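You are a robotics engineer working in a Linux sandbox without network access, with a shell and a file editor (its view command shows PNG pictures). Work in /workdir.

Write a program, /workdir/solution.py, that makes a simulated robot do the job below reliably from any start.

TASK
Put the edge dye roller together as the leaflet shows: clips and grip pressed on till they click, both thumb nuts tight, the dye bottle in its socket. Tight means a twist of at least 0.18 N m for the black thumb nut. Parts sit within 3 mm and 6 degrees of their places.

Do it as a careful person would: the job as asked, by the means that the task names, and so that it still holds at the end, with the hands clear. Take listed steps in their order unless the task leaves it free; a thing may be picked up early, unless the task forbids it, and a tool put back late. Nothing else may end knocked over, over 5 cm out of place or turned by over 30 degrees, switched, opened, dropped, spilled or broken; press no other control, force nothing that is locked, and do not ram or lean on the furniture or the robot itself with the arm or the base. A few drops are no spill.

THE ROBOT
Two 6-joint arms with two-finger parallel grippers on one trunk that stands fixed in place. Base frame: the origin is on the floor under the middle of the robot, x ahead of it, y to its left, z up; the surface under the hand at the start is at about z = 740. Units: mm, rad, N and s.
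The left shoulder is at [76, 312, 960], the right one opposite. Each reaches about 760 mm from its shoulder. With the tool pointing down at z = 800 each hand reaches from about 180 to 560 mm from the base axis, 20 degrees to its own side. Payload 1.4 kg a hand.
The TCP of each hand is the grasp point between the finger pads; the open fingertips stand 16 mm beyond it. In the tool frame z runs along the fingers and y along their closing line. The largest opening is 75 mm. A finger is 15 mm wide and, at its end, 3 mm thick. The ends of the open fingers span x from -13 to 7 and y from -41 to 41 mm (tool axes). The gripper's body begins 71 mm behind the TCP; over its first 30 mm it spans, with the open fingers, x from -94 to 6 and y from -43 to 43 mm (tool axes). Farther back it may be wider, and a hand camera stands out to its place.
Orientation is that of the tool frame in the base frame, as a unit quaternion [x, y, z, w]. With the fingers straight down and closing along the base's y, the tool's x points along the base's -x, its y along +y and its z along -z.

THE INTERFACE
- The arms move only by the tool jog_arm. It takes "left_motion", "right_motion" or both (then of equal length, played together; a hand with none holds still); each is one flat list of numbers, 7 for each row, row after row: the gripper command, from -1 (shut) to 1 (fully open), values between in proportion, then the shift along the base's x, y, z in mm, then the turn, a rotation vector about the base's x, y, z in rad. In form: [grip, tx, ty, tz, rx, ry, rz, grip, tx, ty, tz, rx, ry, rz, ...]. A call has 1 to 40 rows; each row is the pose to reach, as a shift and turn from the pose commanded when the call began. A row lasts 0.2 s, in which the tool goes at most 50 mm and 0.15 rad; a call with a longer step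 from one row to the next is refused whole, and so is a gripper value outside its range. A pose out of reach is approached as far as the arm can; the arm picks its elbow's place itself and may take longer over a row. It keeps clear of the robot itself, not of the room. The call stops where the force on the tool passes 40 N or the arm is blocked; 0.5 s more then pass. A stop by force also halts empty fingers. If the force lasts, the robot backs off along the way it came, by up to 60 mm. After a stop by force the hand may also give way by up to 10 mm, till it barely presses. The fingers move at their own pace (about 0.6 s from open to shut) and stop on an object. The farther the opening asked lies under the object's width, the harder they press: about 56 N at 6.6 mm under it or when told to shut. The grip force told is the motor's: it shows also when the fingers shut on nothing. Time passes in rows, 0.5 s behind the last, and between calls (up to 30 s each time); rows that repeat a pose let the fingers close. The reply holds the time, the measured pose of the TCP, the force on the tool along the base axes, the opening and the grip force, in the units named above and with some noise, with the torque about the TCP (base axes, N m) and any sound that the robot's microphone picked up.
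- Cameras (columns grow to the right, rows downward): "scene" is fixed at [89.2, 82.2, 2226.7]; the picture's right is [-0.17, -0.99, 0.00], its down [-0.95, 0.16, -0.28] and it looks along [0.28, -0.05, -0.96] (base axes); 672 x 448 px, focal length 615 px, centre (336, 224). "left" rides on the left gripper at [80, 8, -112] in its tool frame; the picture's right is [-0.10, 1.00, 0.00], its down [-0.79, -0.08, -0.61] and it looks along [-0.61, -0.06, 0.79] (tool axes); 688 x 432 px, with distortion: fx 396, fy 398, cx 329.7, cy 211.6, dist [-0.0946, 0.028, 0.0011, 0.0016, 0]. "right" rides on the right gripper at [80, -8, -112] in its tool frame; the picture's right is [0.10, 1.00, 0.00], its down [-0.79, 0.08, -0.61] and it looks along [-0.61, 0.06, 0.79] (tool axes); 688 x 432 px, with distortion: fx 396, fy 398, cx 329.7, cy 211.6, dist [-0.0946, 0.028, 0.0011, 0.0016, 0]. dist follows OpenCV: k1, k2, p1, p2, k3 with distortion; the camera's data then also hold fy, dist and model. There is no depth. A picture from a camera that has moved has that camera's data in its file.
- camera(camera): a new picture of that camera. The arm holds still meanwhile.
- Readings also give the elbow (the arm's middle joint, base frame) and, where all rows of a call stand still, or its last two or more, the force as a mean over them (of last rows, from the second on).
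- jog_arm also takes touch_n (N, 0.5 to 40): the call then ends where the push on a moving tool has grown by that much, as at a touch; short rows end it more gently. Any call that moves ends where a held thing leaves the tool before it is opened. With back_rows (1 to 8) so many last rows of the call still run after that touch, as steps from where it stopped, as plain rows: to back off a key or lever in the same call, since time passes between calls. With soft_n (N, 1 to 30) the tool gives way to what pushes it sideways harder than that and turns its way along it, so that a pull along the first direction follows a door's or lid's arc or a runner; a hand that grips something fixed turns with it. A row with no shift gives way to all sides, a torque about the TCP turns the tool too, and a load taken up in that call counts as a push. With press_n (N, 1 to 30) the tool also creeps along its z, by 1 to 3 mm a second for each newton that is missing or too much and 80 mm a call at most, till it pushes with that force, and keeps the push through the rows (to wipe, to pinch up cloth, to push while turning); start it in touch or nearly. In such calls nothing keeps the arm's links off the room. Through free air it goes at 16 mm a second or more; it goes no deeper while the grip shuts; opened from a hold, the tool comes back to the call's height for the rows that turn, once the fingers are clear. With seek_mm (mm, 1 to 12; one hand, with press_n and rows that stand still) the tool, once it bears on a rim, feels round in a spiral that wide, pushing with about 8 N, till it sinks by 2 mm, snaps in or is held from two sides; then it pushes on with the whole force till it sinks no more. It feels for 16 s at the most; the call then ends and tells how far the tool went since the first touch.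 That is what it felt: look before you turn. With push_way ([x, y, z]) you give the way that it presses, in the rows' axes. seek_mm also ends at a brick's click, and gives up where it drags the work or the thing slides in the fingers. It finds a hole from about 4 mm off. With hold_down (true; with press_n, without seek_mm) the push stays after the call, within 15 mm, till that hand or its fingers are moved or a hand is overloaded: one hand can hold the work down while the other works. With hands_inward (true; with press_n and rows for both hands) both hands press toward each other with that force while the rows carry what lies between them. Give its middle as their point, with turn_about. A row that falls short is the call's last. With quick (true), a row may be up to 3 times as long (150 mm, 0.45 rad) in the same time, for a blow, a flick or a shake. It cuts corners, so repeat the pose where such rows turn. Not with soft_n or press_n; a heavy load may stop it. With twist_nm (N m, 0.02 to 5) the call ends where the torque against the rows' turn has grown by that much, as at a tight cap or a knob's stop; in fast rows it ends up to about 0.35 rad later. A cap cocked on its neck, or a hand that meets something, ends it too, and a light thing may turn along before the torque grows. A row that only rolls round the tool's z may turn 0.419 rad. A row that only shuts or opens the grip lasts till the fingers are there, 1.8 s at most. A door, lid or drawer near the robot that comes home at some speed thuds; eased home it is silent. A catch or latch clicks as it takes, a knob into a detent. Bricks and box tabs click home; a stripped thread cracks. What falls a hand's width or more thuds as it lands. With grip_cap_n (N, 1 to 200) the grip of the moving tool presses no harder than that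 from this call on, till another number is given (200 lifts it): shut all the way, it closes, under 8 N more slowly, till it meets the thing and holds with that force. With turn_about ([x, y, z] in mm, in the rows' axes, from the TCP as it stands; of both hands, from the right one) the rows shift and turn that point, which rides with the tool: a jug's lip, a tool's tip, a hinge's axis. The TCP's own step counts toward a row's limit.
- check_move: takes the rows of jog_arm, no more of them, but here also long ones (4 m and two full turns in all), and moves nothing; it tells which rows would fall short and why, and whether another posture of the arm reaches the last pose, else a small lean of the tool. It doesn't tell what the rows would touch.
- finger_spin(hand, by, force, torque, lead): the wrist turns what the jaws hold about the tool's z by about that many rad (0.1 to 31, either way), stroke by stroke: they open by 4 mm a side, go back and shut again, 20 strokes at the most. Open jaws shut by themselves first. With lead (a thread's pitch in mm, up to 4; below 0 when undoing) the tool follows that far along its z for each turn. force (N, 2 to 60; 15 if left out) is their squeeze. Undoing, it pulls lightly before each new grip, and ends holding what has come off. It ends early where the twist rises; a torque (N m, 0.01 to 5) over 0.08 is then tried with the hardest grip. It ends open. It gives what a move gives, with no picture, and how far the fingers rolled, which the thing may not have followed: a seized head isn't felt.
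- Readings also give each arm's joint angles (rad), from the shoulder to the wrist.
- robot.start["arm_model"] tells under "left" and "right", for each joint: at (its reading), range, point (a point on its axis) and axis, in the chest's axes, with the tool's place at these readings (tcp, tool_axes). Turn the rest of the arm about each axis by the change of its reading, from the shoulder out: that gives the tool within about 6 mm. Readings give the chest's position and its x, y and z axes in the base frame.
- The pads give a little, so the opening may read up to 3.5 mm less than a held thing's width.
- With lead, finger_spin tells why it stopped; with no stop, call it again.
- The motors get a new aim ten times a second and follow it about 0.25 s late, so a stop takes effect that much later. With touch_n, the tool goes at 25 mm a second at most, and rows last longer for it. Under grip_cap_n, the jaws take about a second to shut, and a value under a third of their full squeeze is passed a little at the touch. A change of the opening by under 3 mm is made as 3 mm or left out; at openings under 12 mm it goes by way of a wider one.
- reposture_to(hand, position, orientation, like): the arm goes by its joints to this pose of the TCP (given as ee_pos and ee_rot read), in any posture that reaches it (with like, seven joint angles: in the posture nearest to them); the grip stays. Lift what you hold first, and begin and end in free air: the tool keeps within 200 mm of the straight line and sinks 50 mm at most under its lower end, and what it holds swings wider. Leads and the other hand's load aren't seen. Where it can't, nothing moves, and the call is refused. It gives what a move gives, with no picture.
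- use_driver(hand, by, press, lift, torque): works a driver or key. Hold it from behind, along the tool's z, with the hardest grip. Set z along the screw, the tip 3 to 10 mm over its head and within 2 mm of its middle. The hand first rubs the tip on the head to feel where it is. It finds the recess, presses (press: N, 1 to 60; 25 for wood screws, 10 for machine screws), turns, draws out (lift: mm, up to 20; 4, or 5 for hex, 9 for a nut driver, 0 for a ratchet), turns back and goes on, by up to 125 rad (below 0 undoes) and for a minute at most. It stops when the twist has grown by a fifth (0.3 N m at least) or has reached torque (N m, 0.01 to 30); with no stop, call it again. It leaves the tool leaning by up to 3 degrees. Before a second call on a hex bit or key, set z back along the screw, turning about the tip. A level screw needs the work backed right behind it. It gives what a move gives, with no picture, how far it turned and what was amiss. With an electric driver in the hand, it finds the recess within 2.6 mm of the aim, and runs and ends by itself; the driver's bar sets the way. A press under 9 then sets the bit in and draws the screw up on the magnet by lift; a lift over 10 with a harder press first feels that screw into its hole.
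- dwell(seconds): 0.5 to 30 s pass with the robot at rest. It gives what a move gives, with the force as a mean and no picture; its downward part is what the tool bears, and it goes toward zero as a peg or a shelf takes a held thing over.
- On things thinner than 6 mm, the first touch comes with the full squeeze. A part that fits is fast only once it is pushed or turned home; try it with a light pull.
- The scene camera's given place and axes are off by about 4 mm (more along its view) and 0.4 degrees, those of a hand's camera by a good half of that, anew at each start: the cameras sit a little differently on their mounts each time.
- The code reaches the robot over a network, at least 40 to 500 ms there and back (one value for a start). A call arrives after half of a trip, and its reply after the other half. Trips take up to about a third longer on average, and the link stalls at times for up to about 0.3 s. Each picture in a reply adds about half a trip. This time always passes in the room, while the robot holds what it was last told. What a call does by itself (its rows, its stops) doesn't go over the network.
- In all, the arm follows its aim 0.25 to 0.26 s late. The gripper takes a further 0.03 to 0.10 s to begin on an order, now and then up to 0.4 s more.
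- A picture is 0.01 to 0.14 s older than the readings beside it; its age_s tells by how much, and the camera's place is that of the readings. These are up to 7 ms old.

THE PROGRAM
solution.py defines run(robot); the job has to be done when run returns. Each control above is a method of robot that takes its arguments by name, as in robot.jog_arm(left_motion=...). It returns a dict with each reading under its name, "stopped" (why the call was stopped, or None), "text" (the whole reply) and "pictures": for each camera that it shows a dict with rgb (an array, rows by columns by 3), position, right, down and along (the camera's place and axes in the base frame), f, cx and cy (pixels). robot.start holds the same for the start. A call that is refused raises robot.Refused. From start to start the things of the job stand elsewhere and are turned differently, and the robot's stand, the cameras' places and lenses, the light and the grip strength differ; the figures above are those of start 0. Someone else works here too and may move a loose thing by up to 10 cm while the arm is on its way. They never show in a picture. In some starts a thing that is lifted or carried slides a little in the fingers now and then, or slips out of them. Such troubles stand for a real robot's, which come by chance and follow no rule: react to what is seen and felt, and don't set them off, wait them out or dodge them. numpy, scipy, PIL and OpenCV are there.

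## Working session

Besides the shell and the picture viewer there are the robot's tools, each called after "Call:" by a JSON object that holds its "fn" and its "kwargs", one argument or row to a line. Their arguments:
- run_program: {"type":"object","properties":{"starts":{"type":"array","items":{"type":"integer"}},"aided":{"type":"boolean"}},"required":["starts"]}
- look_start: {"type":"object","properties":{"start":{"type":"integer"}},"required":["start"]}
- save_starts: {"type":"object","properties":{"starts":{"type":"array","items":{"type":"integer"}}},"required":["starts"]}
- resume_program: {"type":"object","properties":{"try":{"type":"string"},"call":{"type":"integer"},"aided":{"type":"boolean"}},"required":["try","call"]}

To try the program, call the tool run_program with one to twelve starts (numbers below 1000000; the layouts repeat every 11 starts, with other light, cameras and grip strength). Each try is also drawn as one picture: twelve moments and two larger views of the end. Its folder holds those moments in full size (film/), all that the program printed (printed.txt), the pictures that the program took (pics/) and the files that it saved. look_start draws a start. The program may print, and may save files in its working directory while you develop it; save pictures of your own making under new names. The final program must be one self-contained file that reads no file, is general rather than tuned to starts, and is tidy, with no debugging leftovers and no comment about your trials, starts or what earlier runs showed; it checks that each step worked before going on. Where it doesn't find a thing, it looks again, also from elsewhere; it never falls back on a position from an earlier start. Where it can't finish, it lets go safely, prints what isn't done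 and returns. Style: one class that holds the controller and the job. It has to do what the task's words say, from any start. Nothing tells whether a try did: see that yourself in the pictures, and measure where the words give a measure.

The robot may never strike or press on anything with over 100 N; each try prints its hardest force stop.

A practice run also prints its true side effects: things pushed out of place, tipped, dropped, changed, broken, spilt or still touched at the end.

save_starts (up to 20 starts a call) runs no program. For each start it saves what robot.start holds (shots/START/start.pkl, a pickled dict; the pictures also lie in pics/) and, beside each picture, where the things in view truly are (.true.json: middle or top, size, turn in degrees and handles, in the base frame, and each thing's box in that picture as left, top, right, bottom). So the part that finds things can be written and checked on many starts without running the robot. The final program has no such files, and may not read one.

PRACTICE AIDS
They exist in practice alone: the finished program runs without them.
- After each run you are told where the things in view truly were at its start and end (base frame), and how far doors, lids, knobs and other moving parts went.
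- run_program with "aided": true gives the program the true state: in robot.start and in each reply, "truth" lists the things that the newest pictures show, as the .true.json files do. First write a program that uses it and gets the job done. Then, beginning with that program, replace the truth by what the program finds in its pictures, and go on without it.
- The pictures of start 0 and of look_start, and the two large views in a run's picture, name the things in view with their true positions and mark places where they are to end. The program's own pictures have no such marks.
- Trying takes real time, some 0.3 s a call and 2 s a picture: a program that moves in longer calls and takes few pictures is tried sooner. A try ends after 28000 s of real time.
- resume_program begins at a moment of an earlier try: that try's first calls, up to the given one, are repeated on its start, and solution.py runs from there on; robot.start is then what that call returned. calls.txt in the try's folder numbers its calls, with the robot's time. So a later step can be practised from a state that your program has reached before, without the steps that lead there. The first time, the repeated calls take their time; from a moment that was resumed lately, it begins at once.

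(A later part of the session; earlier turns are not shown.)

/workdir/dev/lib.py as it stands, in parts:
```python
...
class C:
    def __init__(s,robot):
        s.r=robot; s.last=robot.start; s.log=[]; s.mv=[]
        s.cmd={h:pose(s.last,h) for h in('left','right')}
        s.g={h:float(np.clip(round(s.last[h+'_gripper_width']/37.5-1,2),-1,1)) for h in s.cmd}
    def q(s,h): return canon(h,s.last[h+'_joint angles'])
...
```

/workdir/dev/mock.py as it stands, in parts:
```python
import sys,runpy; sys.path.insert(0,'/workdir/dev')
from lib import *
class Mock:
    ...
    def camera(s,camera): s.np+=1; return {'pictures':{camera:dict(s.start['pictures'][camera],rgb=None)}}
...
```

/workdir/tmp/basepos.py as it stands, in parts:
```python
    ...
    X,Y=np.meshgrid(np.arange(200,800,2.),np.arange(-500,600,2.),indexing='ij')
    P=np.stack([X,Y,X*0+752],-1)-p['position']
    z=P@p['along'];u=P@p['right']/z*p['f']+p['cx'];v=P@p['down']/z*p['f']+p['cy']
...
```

View /workdir/tmp/a.png

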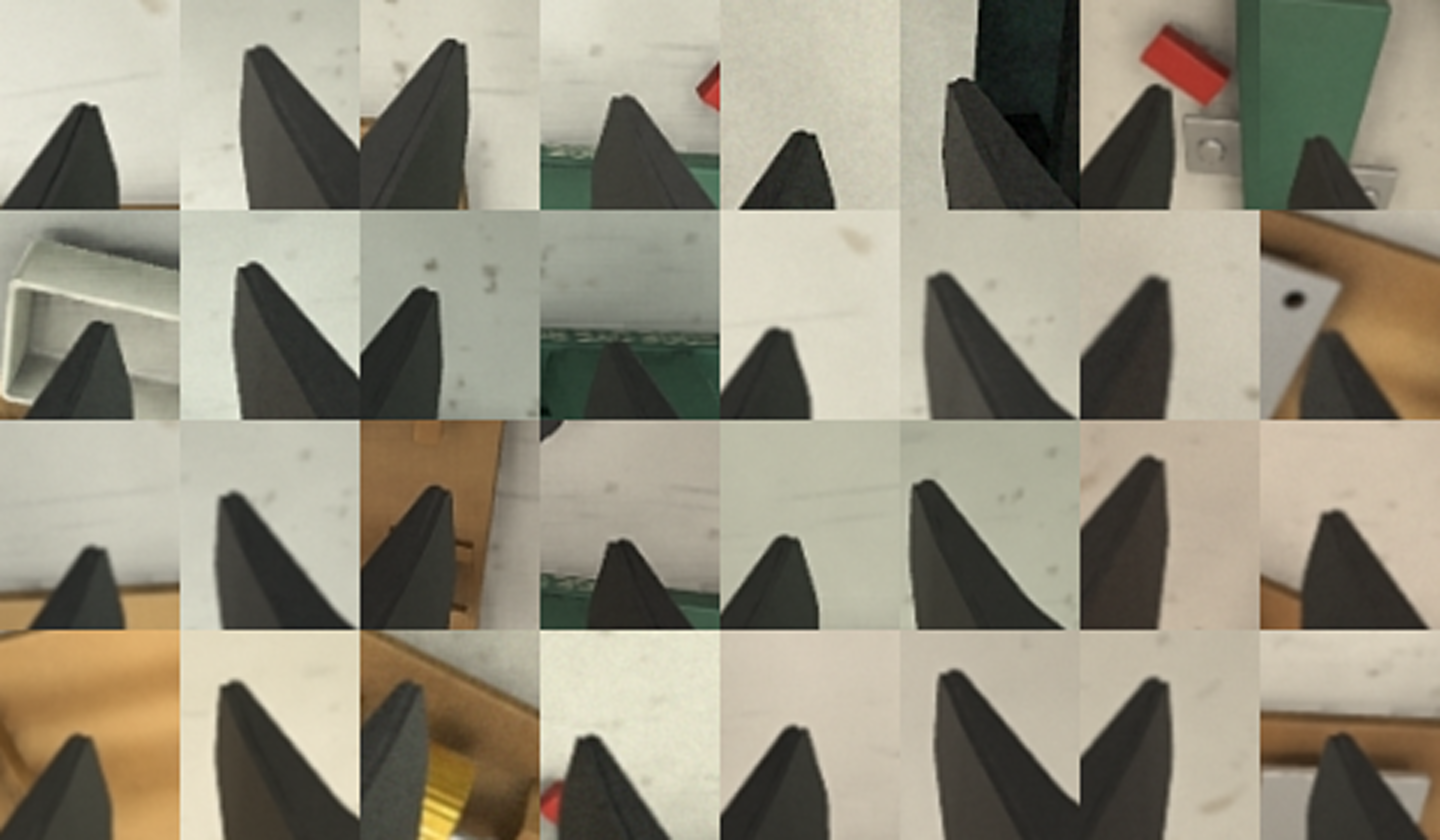

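```bash
cd /workdir; mkdir -p src; cat > src/a_geom.py <<'E'
from types import SimpleNamespace as Record

import cv2
import numpy as np
from scipy.ndimage import gaussian_filter1d
from scipy.spatial import ConvexHull
from scipy.spatial.transform import Rotation

X, Y, Z = np.eye(3)
inv = np.linalg.inv
norm = np.linalg.norm
rad = np.radians


# ---------------------------------------------------------------- geometry

def unit(v):
    return np.asarray(v, float) / (norm(v, axis=-1, keepdims=True) + 1e-12)


def rot(vector):
    return cv2.Rodrigues(np.array(vector, float))[0]


def turn(axis, degrees):
    return rot(np.asarray(axis) * rad(degrees))


def rotvec(R):
    return Rotation.from_matrix(R[:3, :3]).as_rotvec()


def frame(p=(0, 0, 0), R=None):
    M = np.eye(4)
    M[:3, 3] = p
    if R is not None:
        M[:3, :3] = R
    return M


def carry(M, points):
    return np.asarray(points, float) @ M[:3, :3].T + M[:3, 3]


def shifted(M, by):
    return frame(M[:3, 3] + by, M[:3, :3])


def nudged(M, twist):
    """M turned about its own origin by twist[3:] and shifted by twist[:3] (outer axes)."""
    return frame(M[:3, 3] + twist[:3], rot(twist[3:]) @ M[:3, :3])


def gap(A, B):
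    """The twist that takes pose B to pose A."""
    return np.r_[A[:3, 3] - B[:3, 3], rotvec(A[:3, :3] @ B[:3, :3].T)]


def heading(v):
    return np.degrees(np.arctan2(v[1], v[0]))


def angle(a, b):
    return np.degrees(np.arccos(np.clip(unit(a) @ unit(b), -1, 1)))


def swing(a, b):
    """The shortest turn that takes direction a to direction b."""
    return turn(unit(np.cross(a, b)), angle(a, b))


# ---------------------------------------------------------------- shapes
# A shape is a union of convex solids, with points sampled along its edges.

TONES = dict(table=(200, 200, 190), green=(52, 95, 70), wood=(170, 120, 66), red=(180, 42, 38),
             black=(45, 45, 47), blue=(40, 78, 155), brass=(175, 130, 25), cream=(200, 197, 182),
             brown=(52, 32, 28), white=(200, 200, 205), steel=(np.nan,) * 3)


def hull(corners, tone, step=3.0, edges=True):
    corners = np.array(corners, float)
    planes = np.unique(ConvexHull(corners).equations.round(4) + 0.0, axis=0)
    on = np.abs(corners @ planes[:, :3].T + planes[:, 3]) < 0.03
    rows = []
    for i in range(len(planes) if edges else 0):
        for j in range(i):
            both = corners[on[:, i] & on[:, j]]
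            if len(both) == 2:
                n = max(1, round(norm(both[1] - both[0]) / step))
                for s in (np.arange(n) + 0.5) / n:
                    rows.append([both[0] + s * (both[1] - both[0]), unit(both[1] - both[0]),
                                 planes[i, :3], planes[j, :3]])
    return Record(planes=planes, corners=corners, tone=tone, rows=np.reshape(rows, (-1, 4, 3)))


def box(xs, ys, zs, tone, step=3.0, edges=True):
    return hull([(x, y, z) for x in xs for y in ys for z in zs], tone, step, edges)


def rod(centre, axis, span, radius, tone, step=3.0, hole=False):
    """A cylinder, or a cone where two radii are given; a hole shows its rims and hides nothing."""
    u = unit(np.cross(axis, Y if abs(axis[2]) > 0.9 else Z))
    v = np.cross(axis, u)
    radii = np.broadcast_to(radius, 2)
    ends = [np.array(centre, float) + s * axis for s in span]

    def spoke(a):
        return np.cos(a) * u + np.sin(a) * v

    def side(a):
        return unit(spoke(a) + axis * (radii[0] - radii[1]) / (span[1] - span[0]))

    rows = []
    for end, r, sign in zip(ends, radii, (-1, 1)):
        for a in np.linspace(0, 2 * np.pi, max(12, round(2 * np.pi * r / step)), endpoint=False):
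            rows.append([end + r * spoke(a), spoke(a + np.pi / 2), sign * axis, -side(a) if hole else side(a)])
    n = max(2, round((span[1] - span[0]) / step))
    for a in np.arange(0 if hole else 30) * np.pi / 15:
        p, q = (end + r * spoke(a) for end, r in zip(ends, radii))
        for s in (np.arange(n) + 0.5) / n:
            rows.append([p + s * (q - p), unit(q - p), side(a - np.pi / 30), side(a + np.pi / 30)])
    corners = [end + r * spoke(a) for end, r in zip(ends, radii) for a in np.arange(12) * np.pi / 6]
    solid = hull(corners, tone, edges=False)
    solid.rows, solid.hole = np.array(rows), hole
    return solid


def depth_in(solid, points):
    return -(points @ solid.planes[:, :3].T + solid.planes[:, 3]).max(axis=-1)


def shape(*parts):
    """Joins solids and drops the edges that the union hides or smooths over."""
    solids = [s for s in parts if not getattr(s, 'hole', False)]
    rows, tones, owners = [], [], []
    for k, part in enumerate(parts):
        p, _, n1, n2 = part.rows.transpose(1, 0, 2)
        keep = np.ones(len(p), bool)
        if not getattr(part, 'hole', False):
            others = [s for s in solids if s is not part]
            alike = [s for s in others if s.tone == part.tone]

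            def inside(a, b, among):
                return sum((depth_in(s, p + 0.2 * (a * n1 + b * n2)) > 0 for s in among), np.zeros(len(p))) > 0

            keep = ~inside(1, 1, others) | (inside(1, -1, others) != inside(-1, 1, others))
            keep &= inside(1, 1, others) | ~(inside(1, -1, alike) | inside(-1, 1, alike))
        rows.append(part.rows[keep])
        tones += [TONES[part.tone]] * keep.sum()
        owners += [k] * keep.sum()
    return Record(solids=solids, parts=parts, rows=np.concatenate(rows), tones=np.reshape(tones, (-1, 3)),
                  owners=np.array(owners), corners=np.concatenate([s.corners for s in solids]))


def first_hits(items, eye, points):
    """Where the rays from eye through points first meet the placed shapes: fraction of the way, and tone."""
    rays = points - eye
    reach = np.full(len(points), np.inf)
    tones = np.tile(np.array(TONES['table'], float), (len(points), 1))
    ways = unit(rays)
    for form, pose in items:
        start, local = carry(inv(pose), eye), rays @ pose[:3, :3]
        for solid in form.solids:
            middle = solid.corners.mean(axis=0)
            size = norm(solid.corners - middle, axis=1).max()
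            to = carry(pose, middle) - eye
            near = np.flatnonzero(to @ to - (ways @ to) ** 2 < size ** 2)
            if not len(near):
                continue
            slope = local[near] @ solid.planes[:, :3].T + 1e-12
            t = -(solid.planes[:, :3] @ start + solid.planes[:, 3]) / slope
            enter = np.where(slope < 0, t, 0).max(axis=1)
            hit = (enter < np.where(slope > 0, t, np.inf).min(axis=1)) & (enter < reach[near])
            reach[near[hit]] = enter[hit]
            tones[near[hit]] = TONES[solid.tone]
    return reach, tones


# ---------------------------------------------------------------- pictures

def project(picture, camera, points):
    """Pixels and depths of points, seen from the camera pose."""
    c = carry(inv(camera), points)
    depth = np.maximum(c[..., 2], 1.0)
    x, y = np.clip(c[..., 0] / depth, -1.5, 1.5), np.clip(c[..., 1] / depth, -1.5, 1.5)
    k1, k2, p1, p2, k3 = picture.get('dist', np.zeros(5))
    r2 = x * x + y * y
    gain = 1 + r2 * (k1 + r2 * (k2 + r2 * k3))
    u = x * gain + 2 * p1 * x * y + p2 * (r2 + 2 * x * x)
    v = y * gain + p1 * (r2 + 2 * y * y) + 2 * p2 * x * y
    pixels = np.stack([u * picture['f'] + picture['cx'], v * picture.get('fy', picture['f']) + picture['cy']], -1)
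    return pixels, c[..., 2]


def sight(picture, camera, pixels):
    """Unit rays through pixels."""
    K = np.array([[picture['f'], 0, picture['cx']], [0, picture.get('fy', picture['f']), picture['cy']], [0, 0, 1]])
    flat = cv2.undistortPoints(np.reshape(pixels, (-1, 1, 2)).astype(float), K,
                               np.array(picture.get('dist', np.zeros(5)), float))[:, 0]
    return unit(np.c_[flat, np.ones(len(flat))] @ camera[:3, :3].T)


def given_camera(picture):
    axes = np.array([picture['right'], picture['down'], picture['along']]).T
    return frame(picture['position'], Rotation.from_matrix(axes).as_matrix())


def in_frame(picture, pixels, depth, border=3):
    height, width = picture['rgb'].shape[:2]
    return (depth > 30) & (pixels > border).all(-1) & (pixels < (width - border, height - border)).all(-1)


def outline(picture, camera, form, pose, scene):
    """The edge points of a placed shape that the camera should see, and the colour step due at each."""
    eye = camera[:3, 3]
    p = carry(pose, form.rows[:, 0])
    along, n1, n2 = (form.rows[:, k] @ pose[:3, :3].T for k in (1, 2, 3))
    way = unit(eye - p)
    f1, f2 = (n1 * way).sum(1), (n2 * way).sum(1)
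    rim = f1 * f2 < 0
    pixels, depth = project(picture, camera, p)
    crease = (f1 > 0.06) & (f2 > 0.06) & ((n1 * n2).sum(1) < 0.9)
    k = np.flatnonzero((rim | crease) & in_frame(picture, pixels, depth) & (np.abs((along * way).sum(1)) < 0.97))
    across = unit(np.cross(along[k], way[k]))
    across *= np.sign((across * (n1 + n2)[k]).sum(1, keepdims=True) + 1e-9)
    off = across * (depth[k] * 1.2 / picture['f'])[:, None]
    reach, tones = first_hits(scene, eye, np.r_[p[k] + off, p[k] - off])
    clear = (reach.reshape(2, -1).min(axis=0) > 1 - 2.5 / depth[k]) | holed(form, k, reach, depth)
    due = np.where(rim[k, None], tones[:len(k)] - form.tones[k], np.nan)
    k, across, due = k[clear], across[clear], due[clear]
    run = unit(project(picture, camera, p[k] + 0.5 * along[k])[0] - pixels[k])
    normal = run[:, ::-1] * (1, -1)
    step = ((project(picture, camera, p[k] + 0.1 * across)[0] - pixels[k]) * normal).sum(1, keepdims=True) * 10
    return Record(index=k, points=p[k], pixels=pixels[k], normal=normal * np.sign(step), due=due, rim=rim[k],
                  gain=across * np.abs(step))


def holed(form, k, reach, depth):
    """Rims of holes lie within a face, which may be met a little early at a slant."""
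    hole = np.array([getattr(part, 'hole', False) for part in form.parts])[form.owners[k]]
    return hole & (reach.reshape(2, -1).max(axis=0) > 1 - 1 / depth[k]) \
        & (reach.reshape(2, -1).min(axis=0) > 1 - 5 / depth[k])


def edge_marks(picture, line, span, count=5):
    """For each outline point the likeliest edges within span pixels across it: offsets and strengths."""
    offsets = np.arange(-span - 3, span + 3.01, 0.5)
    grid = line.pixels[:, None] + offsets[None, :, None] * line.normal[:, None]
    run = (line.normal[:, ::-1] * (1, -1))[:, None]
    colours = sum(cv2.remap(picture['levels'], (grid + s * run).astype(np.float32), None, cv2.INTER_LINEAR,
                            borderMode=cv2.BORDER_REPLICATE) for s in (-1.3, 0, 1.3)) / 3
    slope = gaussian_filter1d(colours, 1.3, axis=1, order=1) * 2
    known = np.nan_to_num(norm(line.due, axis=1)) > 45
    way = np.where(known[:, None], unit(np.nan_to_num(line.due)), 0)
    size = norm(slope, axis=2)
    fits = np.where(known[:, None], np.clip(0.25 + 1.5 * (slope * way[:, None]).sum(2) / (size + 1e-6), 0.03, 1), 1)
    floor = 2.0 + 0.035 * colours.mean(axis=2) + np.where(known, 0.03 * np.nan_to_num(norm(line.due, axis=1)), 0)[:, None]
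    a, b, c = size[:, :-2], size[:, 1:-1], size[:, 2:]
    strength = np.where((b > a) & (b >= c) & (np.abs(offsets[1:-1]) <= span),
                        (fits * size ** 2 / (size ** 2 + floor ** 2))[:, 1:-1], 0)
    where = offsets[1:-1] + 0.25 * np.clip((a - c) / np.minimum(a - 2 * b + c, -1e-6), -1, 1)
    best = np.argsort(-strength, axis=1)[:, :count]
    return np.take_along_axis(where, best, 1), np.take_along_axis(strength, best, 1)


def support(where, strength, moved, blur):
    """How well marks lie on an outline that was moved across itself, and each mark's share in that."""
    near = strength * np.exp(-0.5 * ((where - moved[:, None]) / blur) ** 2)
    total = near.sum(1) + 0.12
    return near.max(1), near / total[:, None]


def best_shift(J, where, strength, spread, mean, search, rng):
    """The parameter change (prior: mean, and spread as a matrix root) that lays an outline on its marks.

    Returns the change and the information that the picture gives about it."""
    A = J @ spread
    zero = np.linalg.lstsq(spread, -mean, rcond=None)[0]
    rest = J @ mean
    worth = min(1.0, 6.0 / np.sqrt(len(J)))

    def settle(e, blurs):
        for blur in blurs:
            share = support(where, strength, A @ e + rest, blur)[1]
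            w = share.sum(1) * worth / blur ** 2
            aim = (share * where).sum(1) / (share.sum(1) + 1e-9) - rest
            e = np.linalg.solve((A.T * w) @ A + np.eye(len(e)), A.T @ (w * aim))
        fit = support(where, strength, A @ e + rest, 1.0)[0]
        return worth * np.log(fit + 0.2).sum() - 0.5 * e @ e, e, w

    seeds = [zero]
    if search:
        span = np.abs(where[strength > 0]).max(initial=1) + 4
        bins = np.arange(-span, span, 0.5)
        few = rng.permutation(len(J))[:260]
        tries = rng.normal(size=(2500, len(zero))) * rng.uniform(0.3, 1.3, (2500, 1))
        for blur, keep in ((max(2.0, span / 7), 60), (max(1.6, span / 12), 30), (1.3, 6)):
            table = np.log(0.2 + (strength[few, :, None] * np.exp(
                -0.5 * ((where[few, :, None] - bins) / blur) ** 2)).max(1))
            at = np.clip((tries @ A[few].T + rest[few] + span) * 2 + 0.5, 0, len(bins) - 1).astype(int)
            score = table[np.arange(len(few)), at].mean(1) * len(J) * worth - 0.5 * (tries ** 2).sum(1)
            kept = tries[np.argsort(-score)[:keep]]
            scatter = np.linalg.cholesky(inv(A.T @ A / len(A) * len(zero) / blur ** 2 + 4 * np.eye(len(zero))))
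            tries = np.repeat(kept, 30, axis=0) + rng.normal(size=(30 * keep, len(zero))) @ scatter.T
        seeds += list(kept)
    _, e, w = max((settle(e, (1.8, 1.4, 1.1, 0.9, 0.8, 0.7)) for e in seeds), key=lambda r: r[0])
    return spread @ e + mean, (J.T * w) @ J
E
cat > dev/shapes0.py <<'E'
def base_shape():
    g='green'; P=[box((-85,85),(-98,98),(0,12),g,4)]
    for s in (-1,1):
        P+=[box((s*60,s*78),(-25,25),(12,72),g)]
        P+=[rod((s*69,16,0),Z,(72,94),4,'steel',2)]
        c=s*35
        P+=[box((-49,49),(c-9,c-5.5),(12,26),g),box((-49,49),(c+5.5,c+9),(12,26),g),box((-49,-45.5),(c-9,c+9),(12,26),g),box((45.5,49),(c-9,c+9),(12,26),g)]
        P+=[box((s*49,s*52),(-18,18),(12,18),g)]
        P+=[box((-10,10),(s*98,s*118),(0,2),'steel')]
    P+=[rod((40,72,0),Z,(12,28),20,g),rod((40,72,0),Z,(12,28),17,g,hole=True)]
    return shape(*P)
E
cat > dev/vis.py <<'E'
import sys; sys.path.insert(0,'/workdir/dev')
import lib,pickle,time,os
exec(open('/workdir/src/a_geom.py').read())
np.set_printoptions(precision=2,suppress=True,linewidth=200)
rng=np.random.default_rng(0)
def prep(p):
    if 'levels' not in p: p['levels']=p['rgb'].astype(np.float32)
    return p
def finger_block(w):
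    P=[]
    for s in(-1,1):
        P.append(hull([(x,s*(w/2+y),z) for x,y,z in[(9,-1,18),(9,4,18),(-16,-1,14),(-16,4,14),(9,-1,-75),(9,38,-75),(-60,-1,-75),(-60,38,-75)]],'black',edges=False))
    P.append(box((-94,8),(-75,75),(-110,-62),'black',edges=False))
    return shape(*P)
def draw(p,cam,items,scene,sc=2,crop=None,col=(255,0,255),im=None):
    if im is None: im=cv2.resize(p['rgb'],None,fx=sc,fy=sc,interpolation=cv2.INTER_CUBIC)
    for f,M in items:
        l=outline(p,cam,f,M,scene)
        for q in l.pixels: cv2.circle(im,tuple(((q+.5)*sc*16-8).round().astype(int)),12,col,-1,cv2.LINE_AA,4)
    return im
def show(ims,out='/workdir/tmp/a.png',cols=2,flip=True):
    ims=[(i[::-1,::-1] if flip else i) for i in ims]
    H=max(i.shape[0] for i in ims);W=max(i.shape[1] for i in ims)
    ims=[np.pad(i,((0,H-i.shape[0]),(0,W-i.shape[1]),(0,0))) for i in ims]
    while len(ims)%cols: ims.append(ims[0]*0)
    cv2.imwrite(out,np.vstack([np.hstack(ims[i:i+cols]) for i in range(0,len(ims),cols)])[:,:,::-1])
def crop(im,p,cam,pts,sc,m=15):
    uv=project(p,cam,pts)[0]; a=np.clip(uv.min(0)-m,0,None)*sc; b=(uv.max(0)+m)*sc
    return im[int(a[1]):int(b[1]),int(a[0]):int(b[0])]
def fitcam(p,cam,items,st,sr,spans=(30,12,5,4),pivot=None):
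    """6-dof camera fit; items fixed in the world"""
    prep(p); h=p['hand']; mount=inv(lib.pose(p['read'],h))@given_camera(p)
    tool0=cam@inv(mount); tool=tool0.copy(); fb=finger_block(p['read'][h+'_gripper_width'])
    S=np.diag([st]*3+[rad(sr)]*3)
    for it,span in enumerate(spans):
        cam=tool@mount; scene=items+[(fb,tool)]; Js=[];W=[];St=[]
        for f,M in items:
            l=outline(p,cam,f,M,scene)
            if not len(l.index): continue
            Js.append(-np.c_[l.gain,np.cross(l.points-tool[:3,3],l.gain)]); w,s=edge_marks(p,l,span); W.append(w);St.append(s)
        J,W,St=map(np.concatenate,(Js,W,St))
        d,H=best_shift(J,W,St,S,gap(tool0,tool),span>6,rng); tool=nudged(tool,d)
    q=support(W,St,J@d,1.)[0]
    return tool@mount,tool,q.mean(),len(q),H
E
cat > tmp/t1.py <<'E'
exec(open('/workdir/dev/vis.py').read()); exec(open('/workdir/dev/shapes0.py').read())
L=pickle.load(open('/workdir/dev/survey.pkl','rb'))
B=base_shape(); print(len(B.rows)); M=frame((532,-48,740))
ims=[]
for i in (22,26,47,48,49,50):
    p=L[i]; t=time.time(); cam,tool,q,n,H=fitcam(p,given_camera(p),[(B,M)],10,3,(45,25,12,5,4))
    g=gap(tool,lib.pose(p['read'],p['hand'])); print(i,q,n,g[:3],np.degrees(g[3:]),time.time()-t)
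    sc=[(B,M),(finger_block(75),tool)]
    ims.append(draw(p,cam,[(B,M)],sc,2)[:640,150:1150])
show(ims)
E
timeout 100 python3 tmp/t1.py
```

```text
2682
22 0.4545167776404262 709 [ -1.24 -13.92   4.33] [3.34 0.68 0.99] 0.16805744171142578
26 0.6303437474689343 699 [ 3.16  7.25 -8.21] [-1.81 -1.73  0.13] 0.1540675163269043
47 0.5019104649834539 1014 [ 0.19 -0.13  7.71] [ 2.01 -1.17 -0.74] 0.17377424240112305
48 0.49030970345360203 909 [-2.79  0.69  5.62] [ 1.23 -1.53 -0.43] 0.16939258575439453
49 0.43301552974774826 683 [-13.07  -1.92   0.37] [ 1.82 -2.8   0.61] 0.14900565147399902
50 0.4706112965808115 668 [-8.69  2.06  4.33] [ 0.8  -2.38 -0.71] 0.15012192726135254
```

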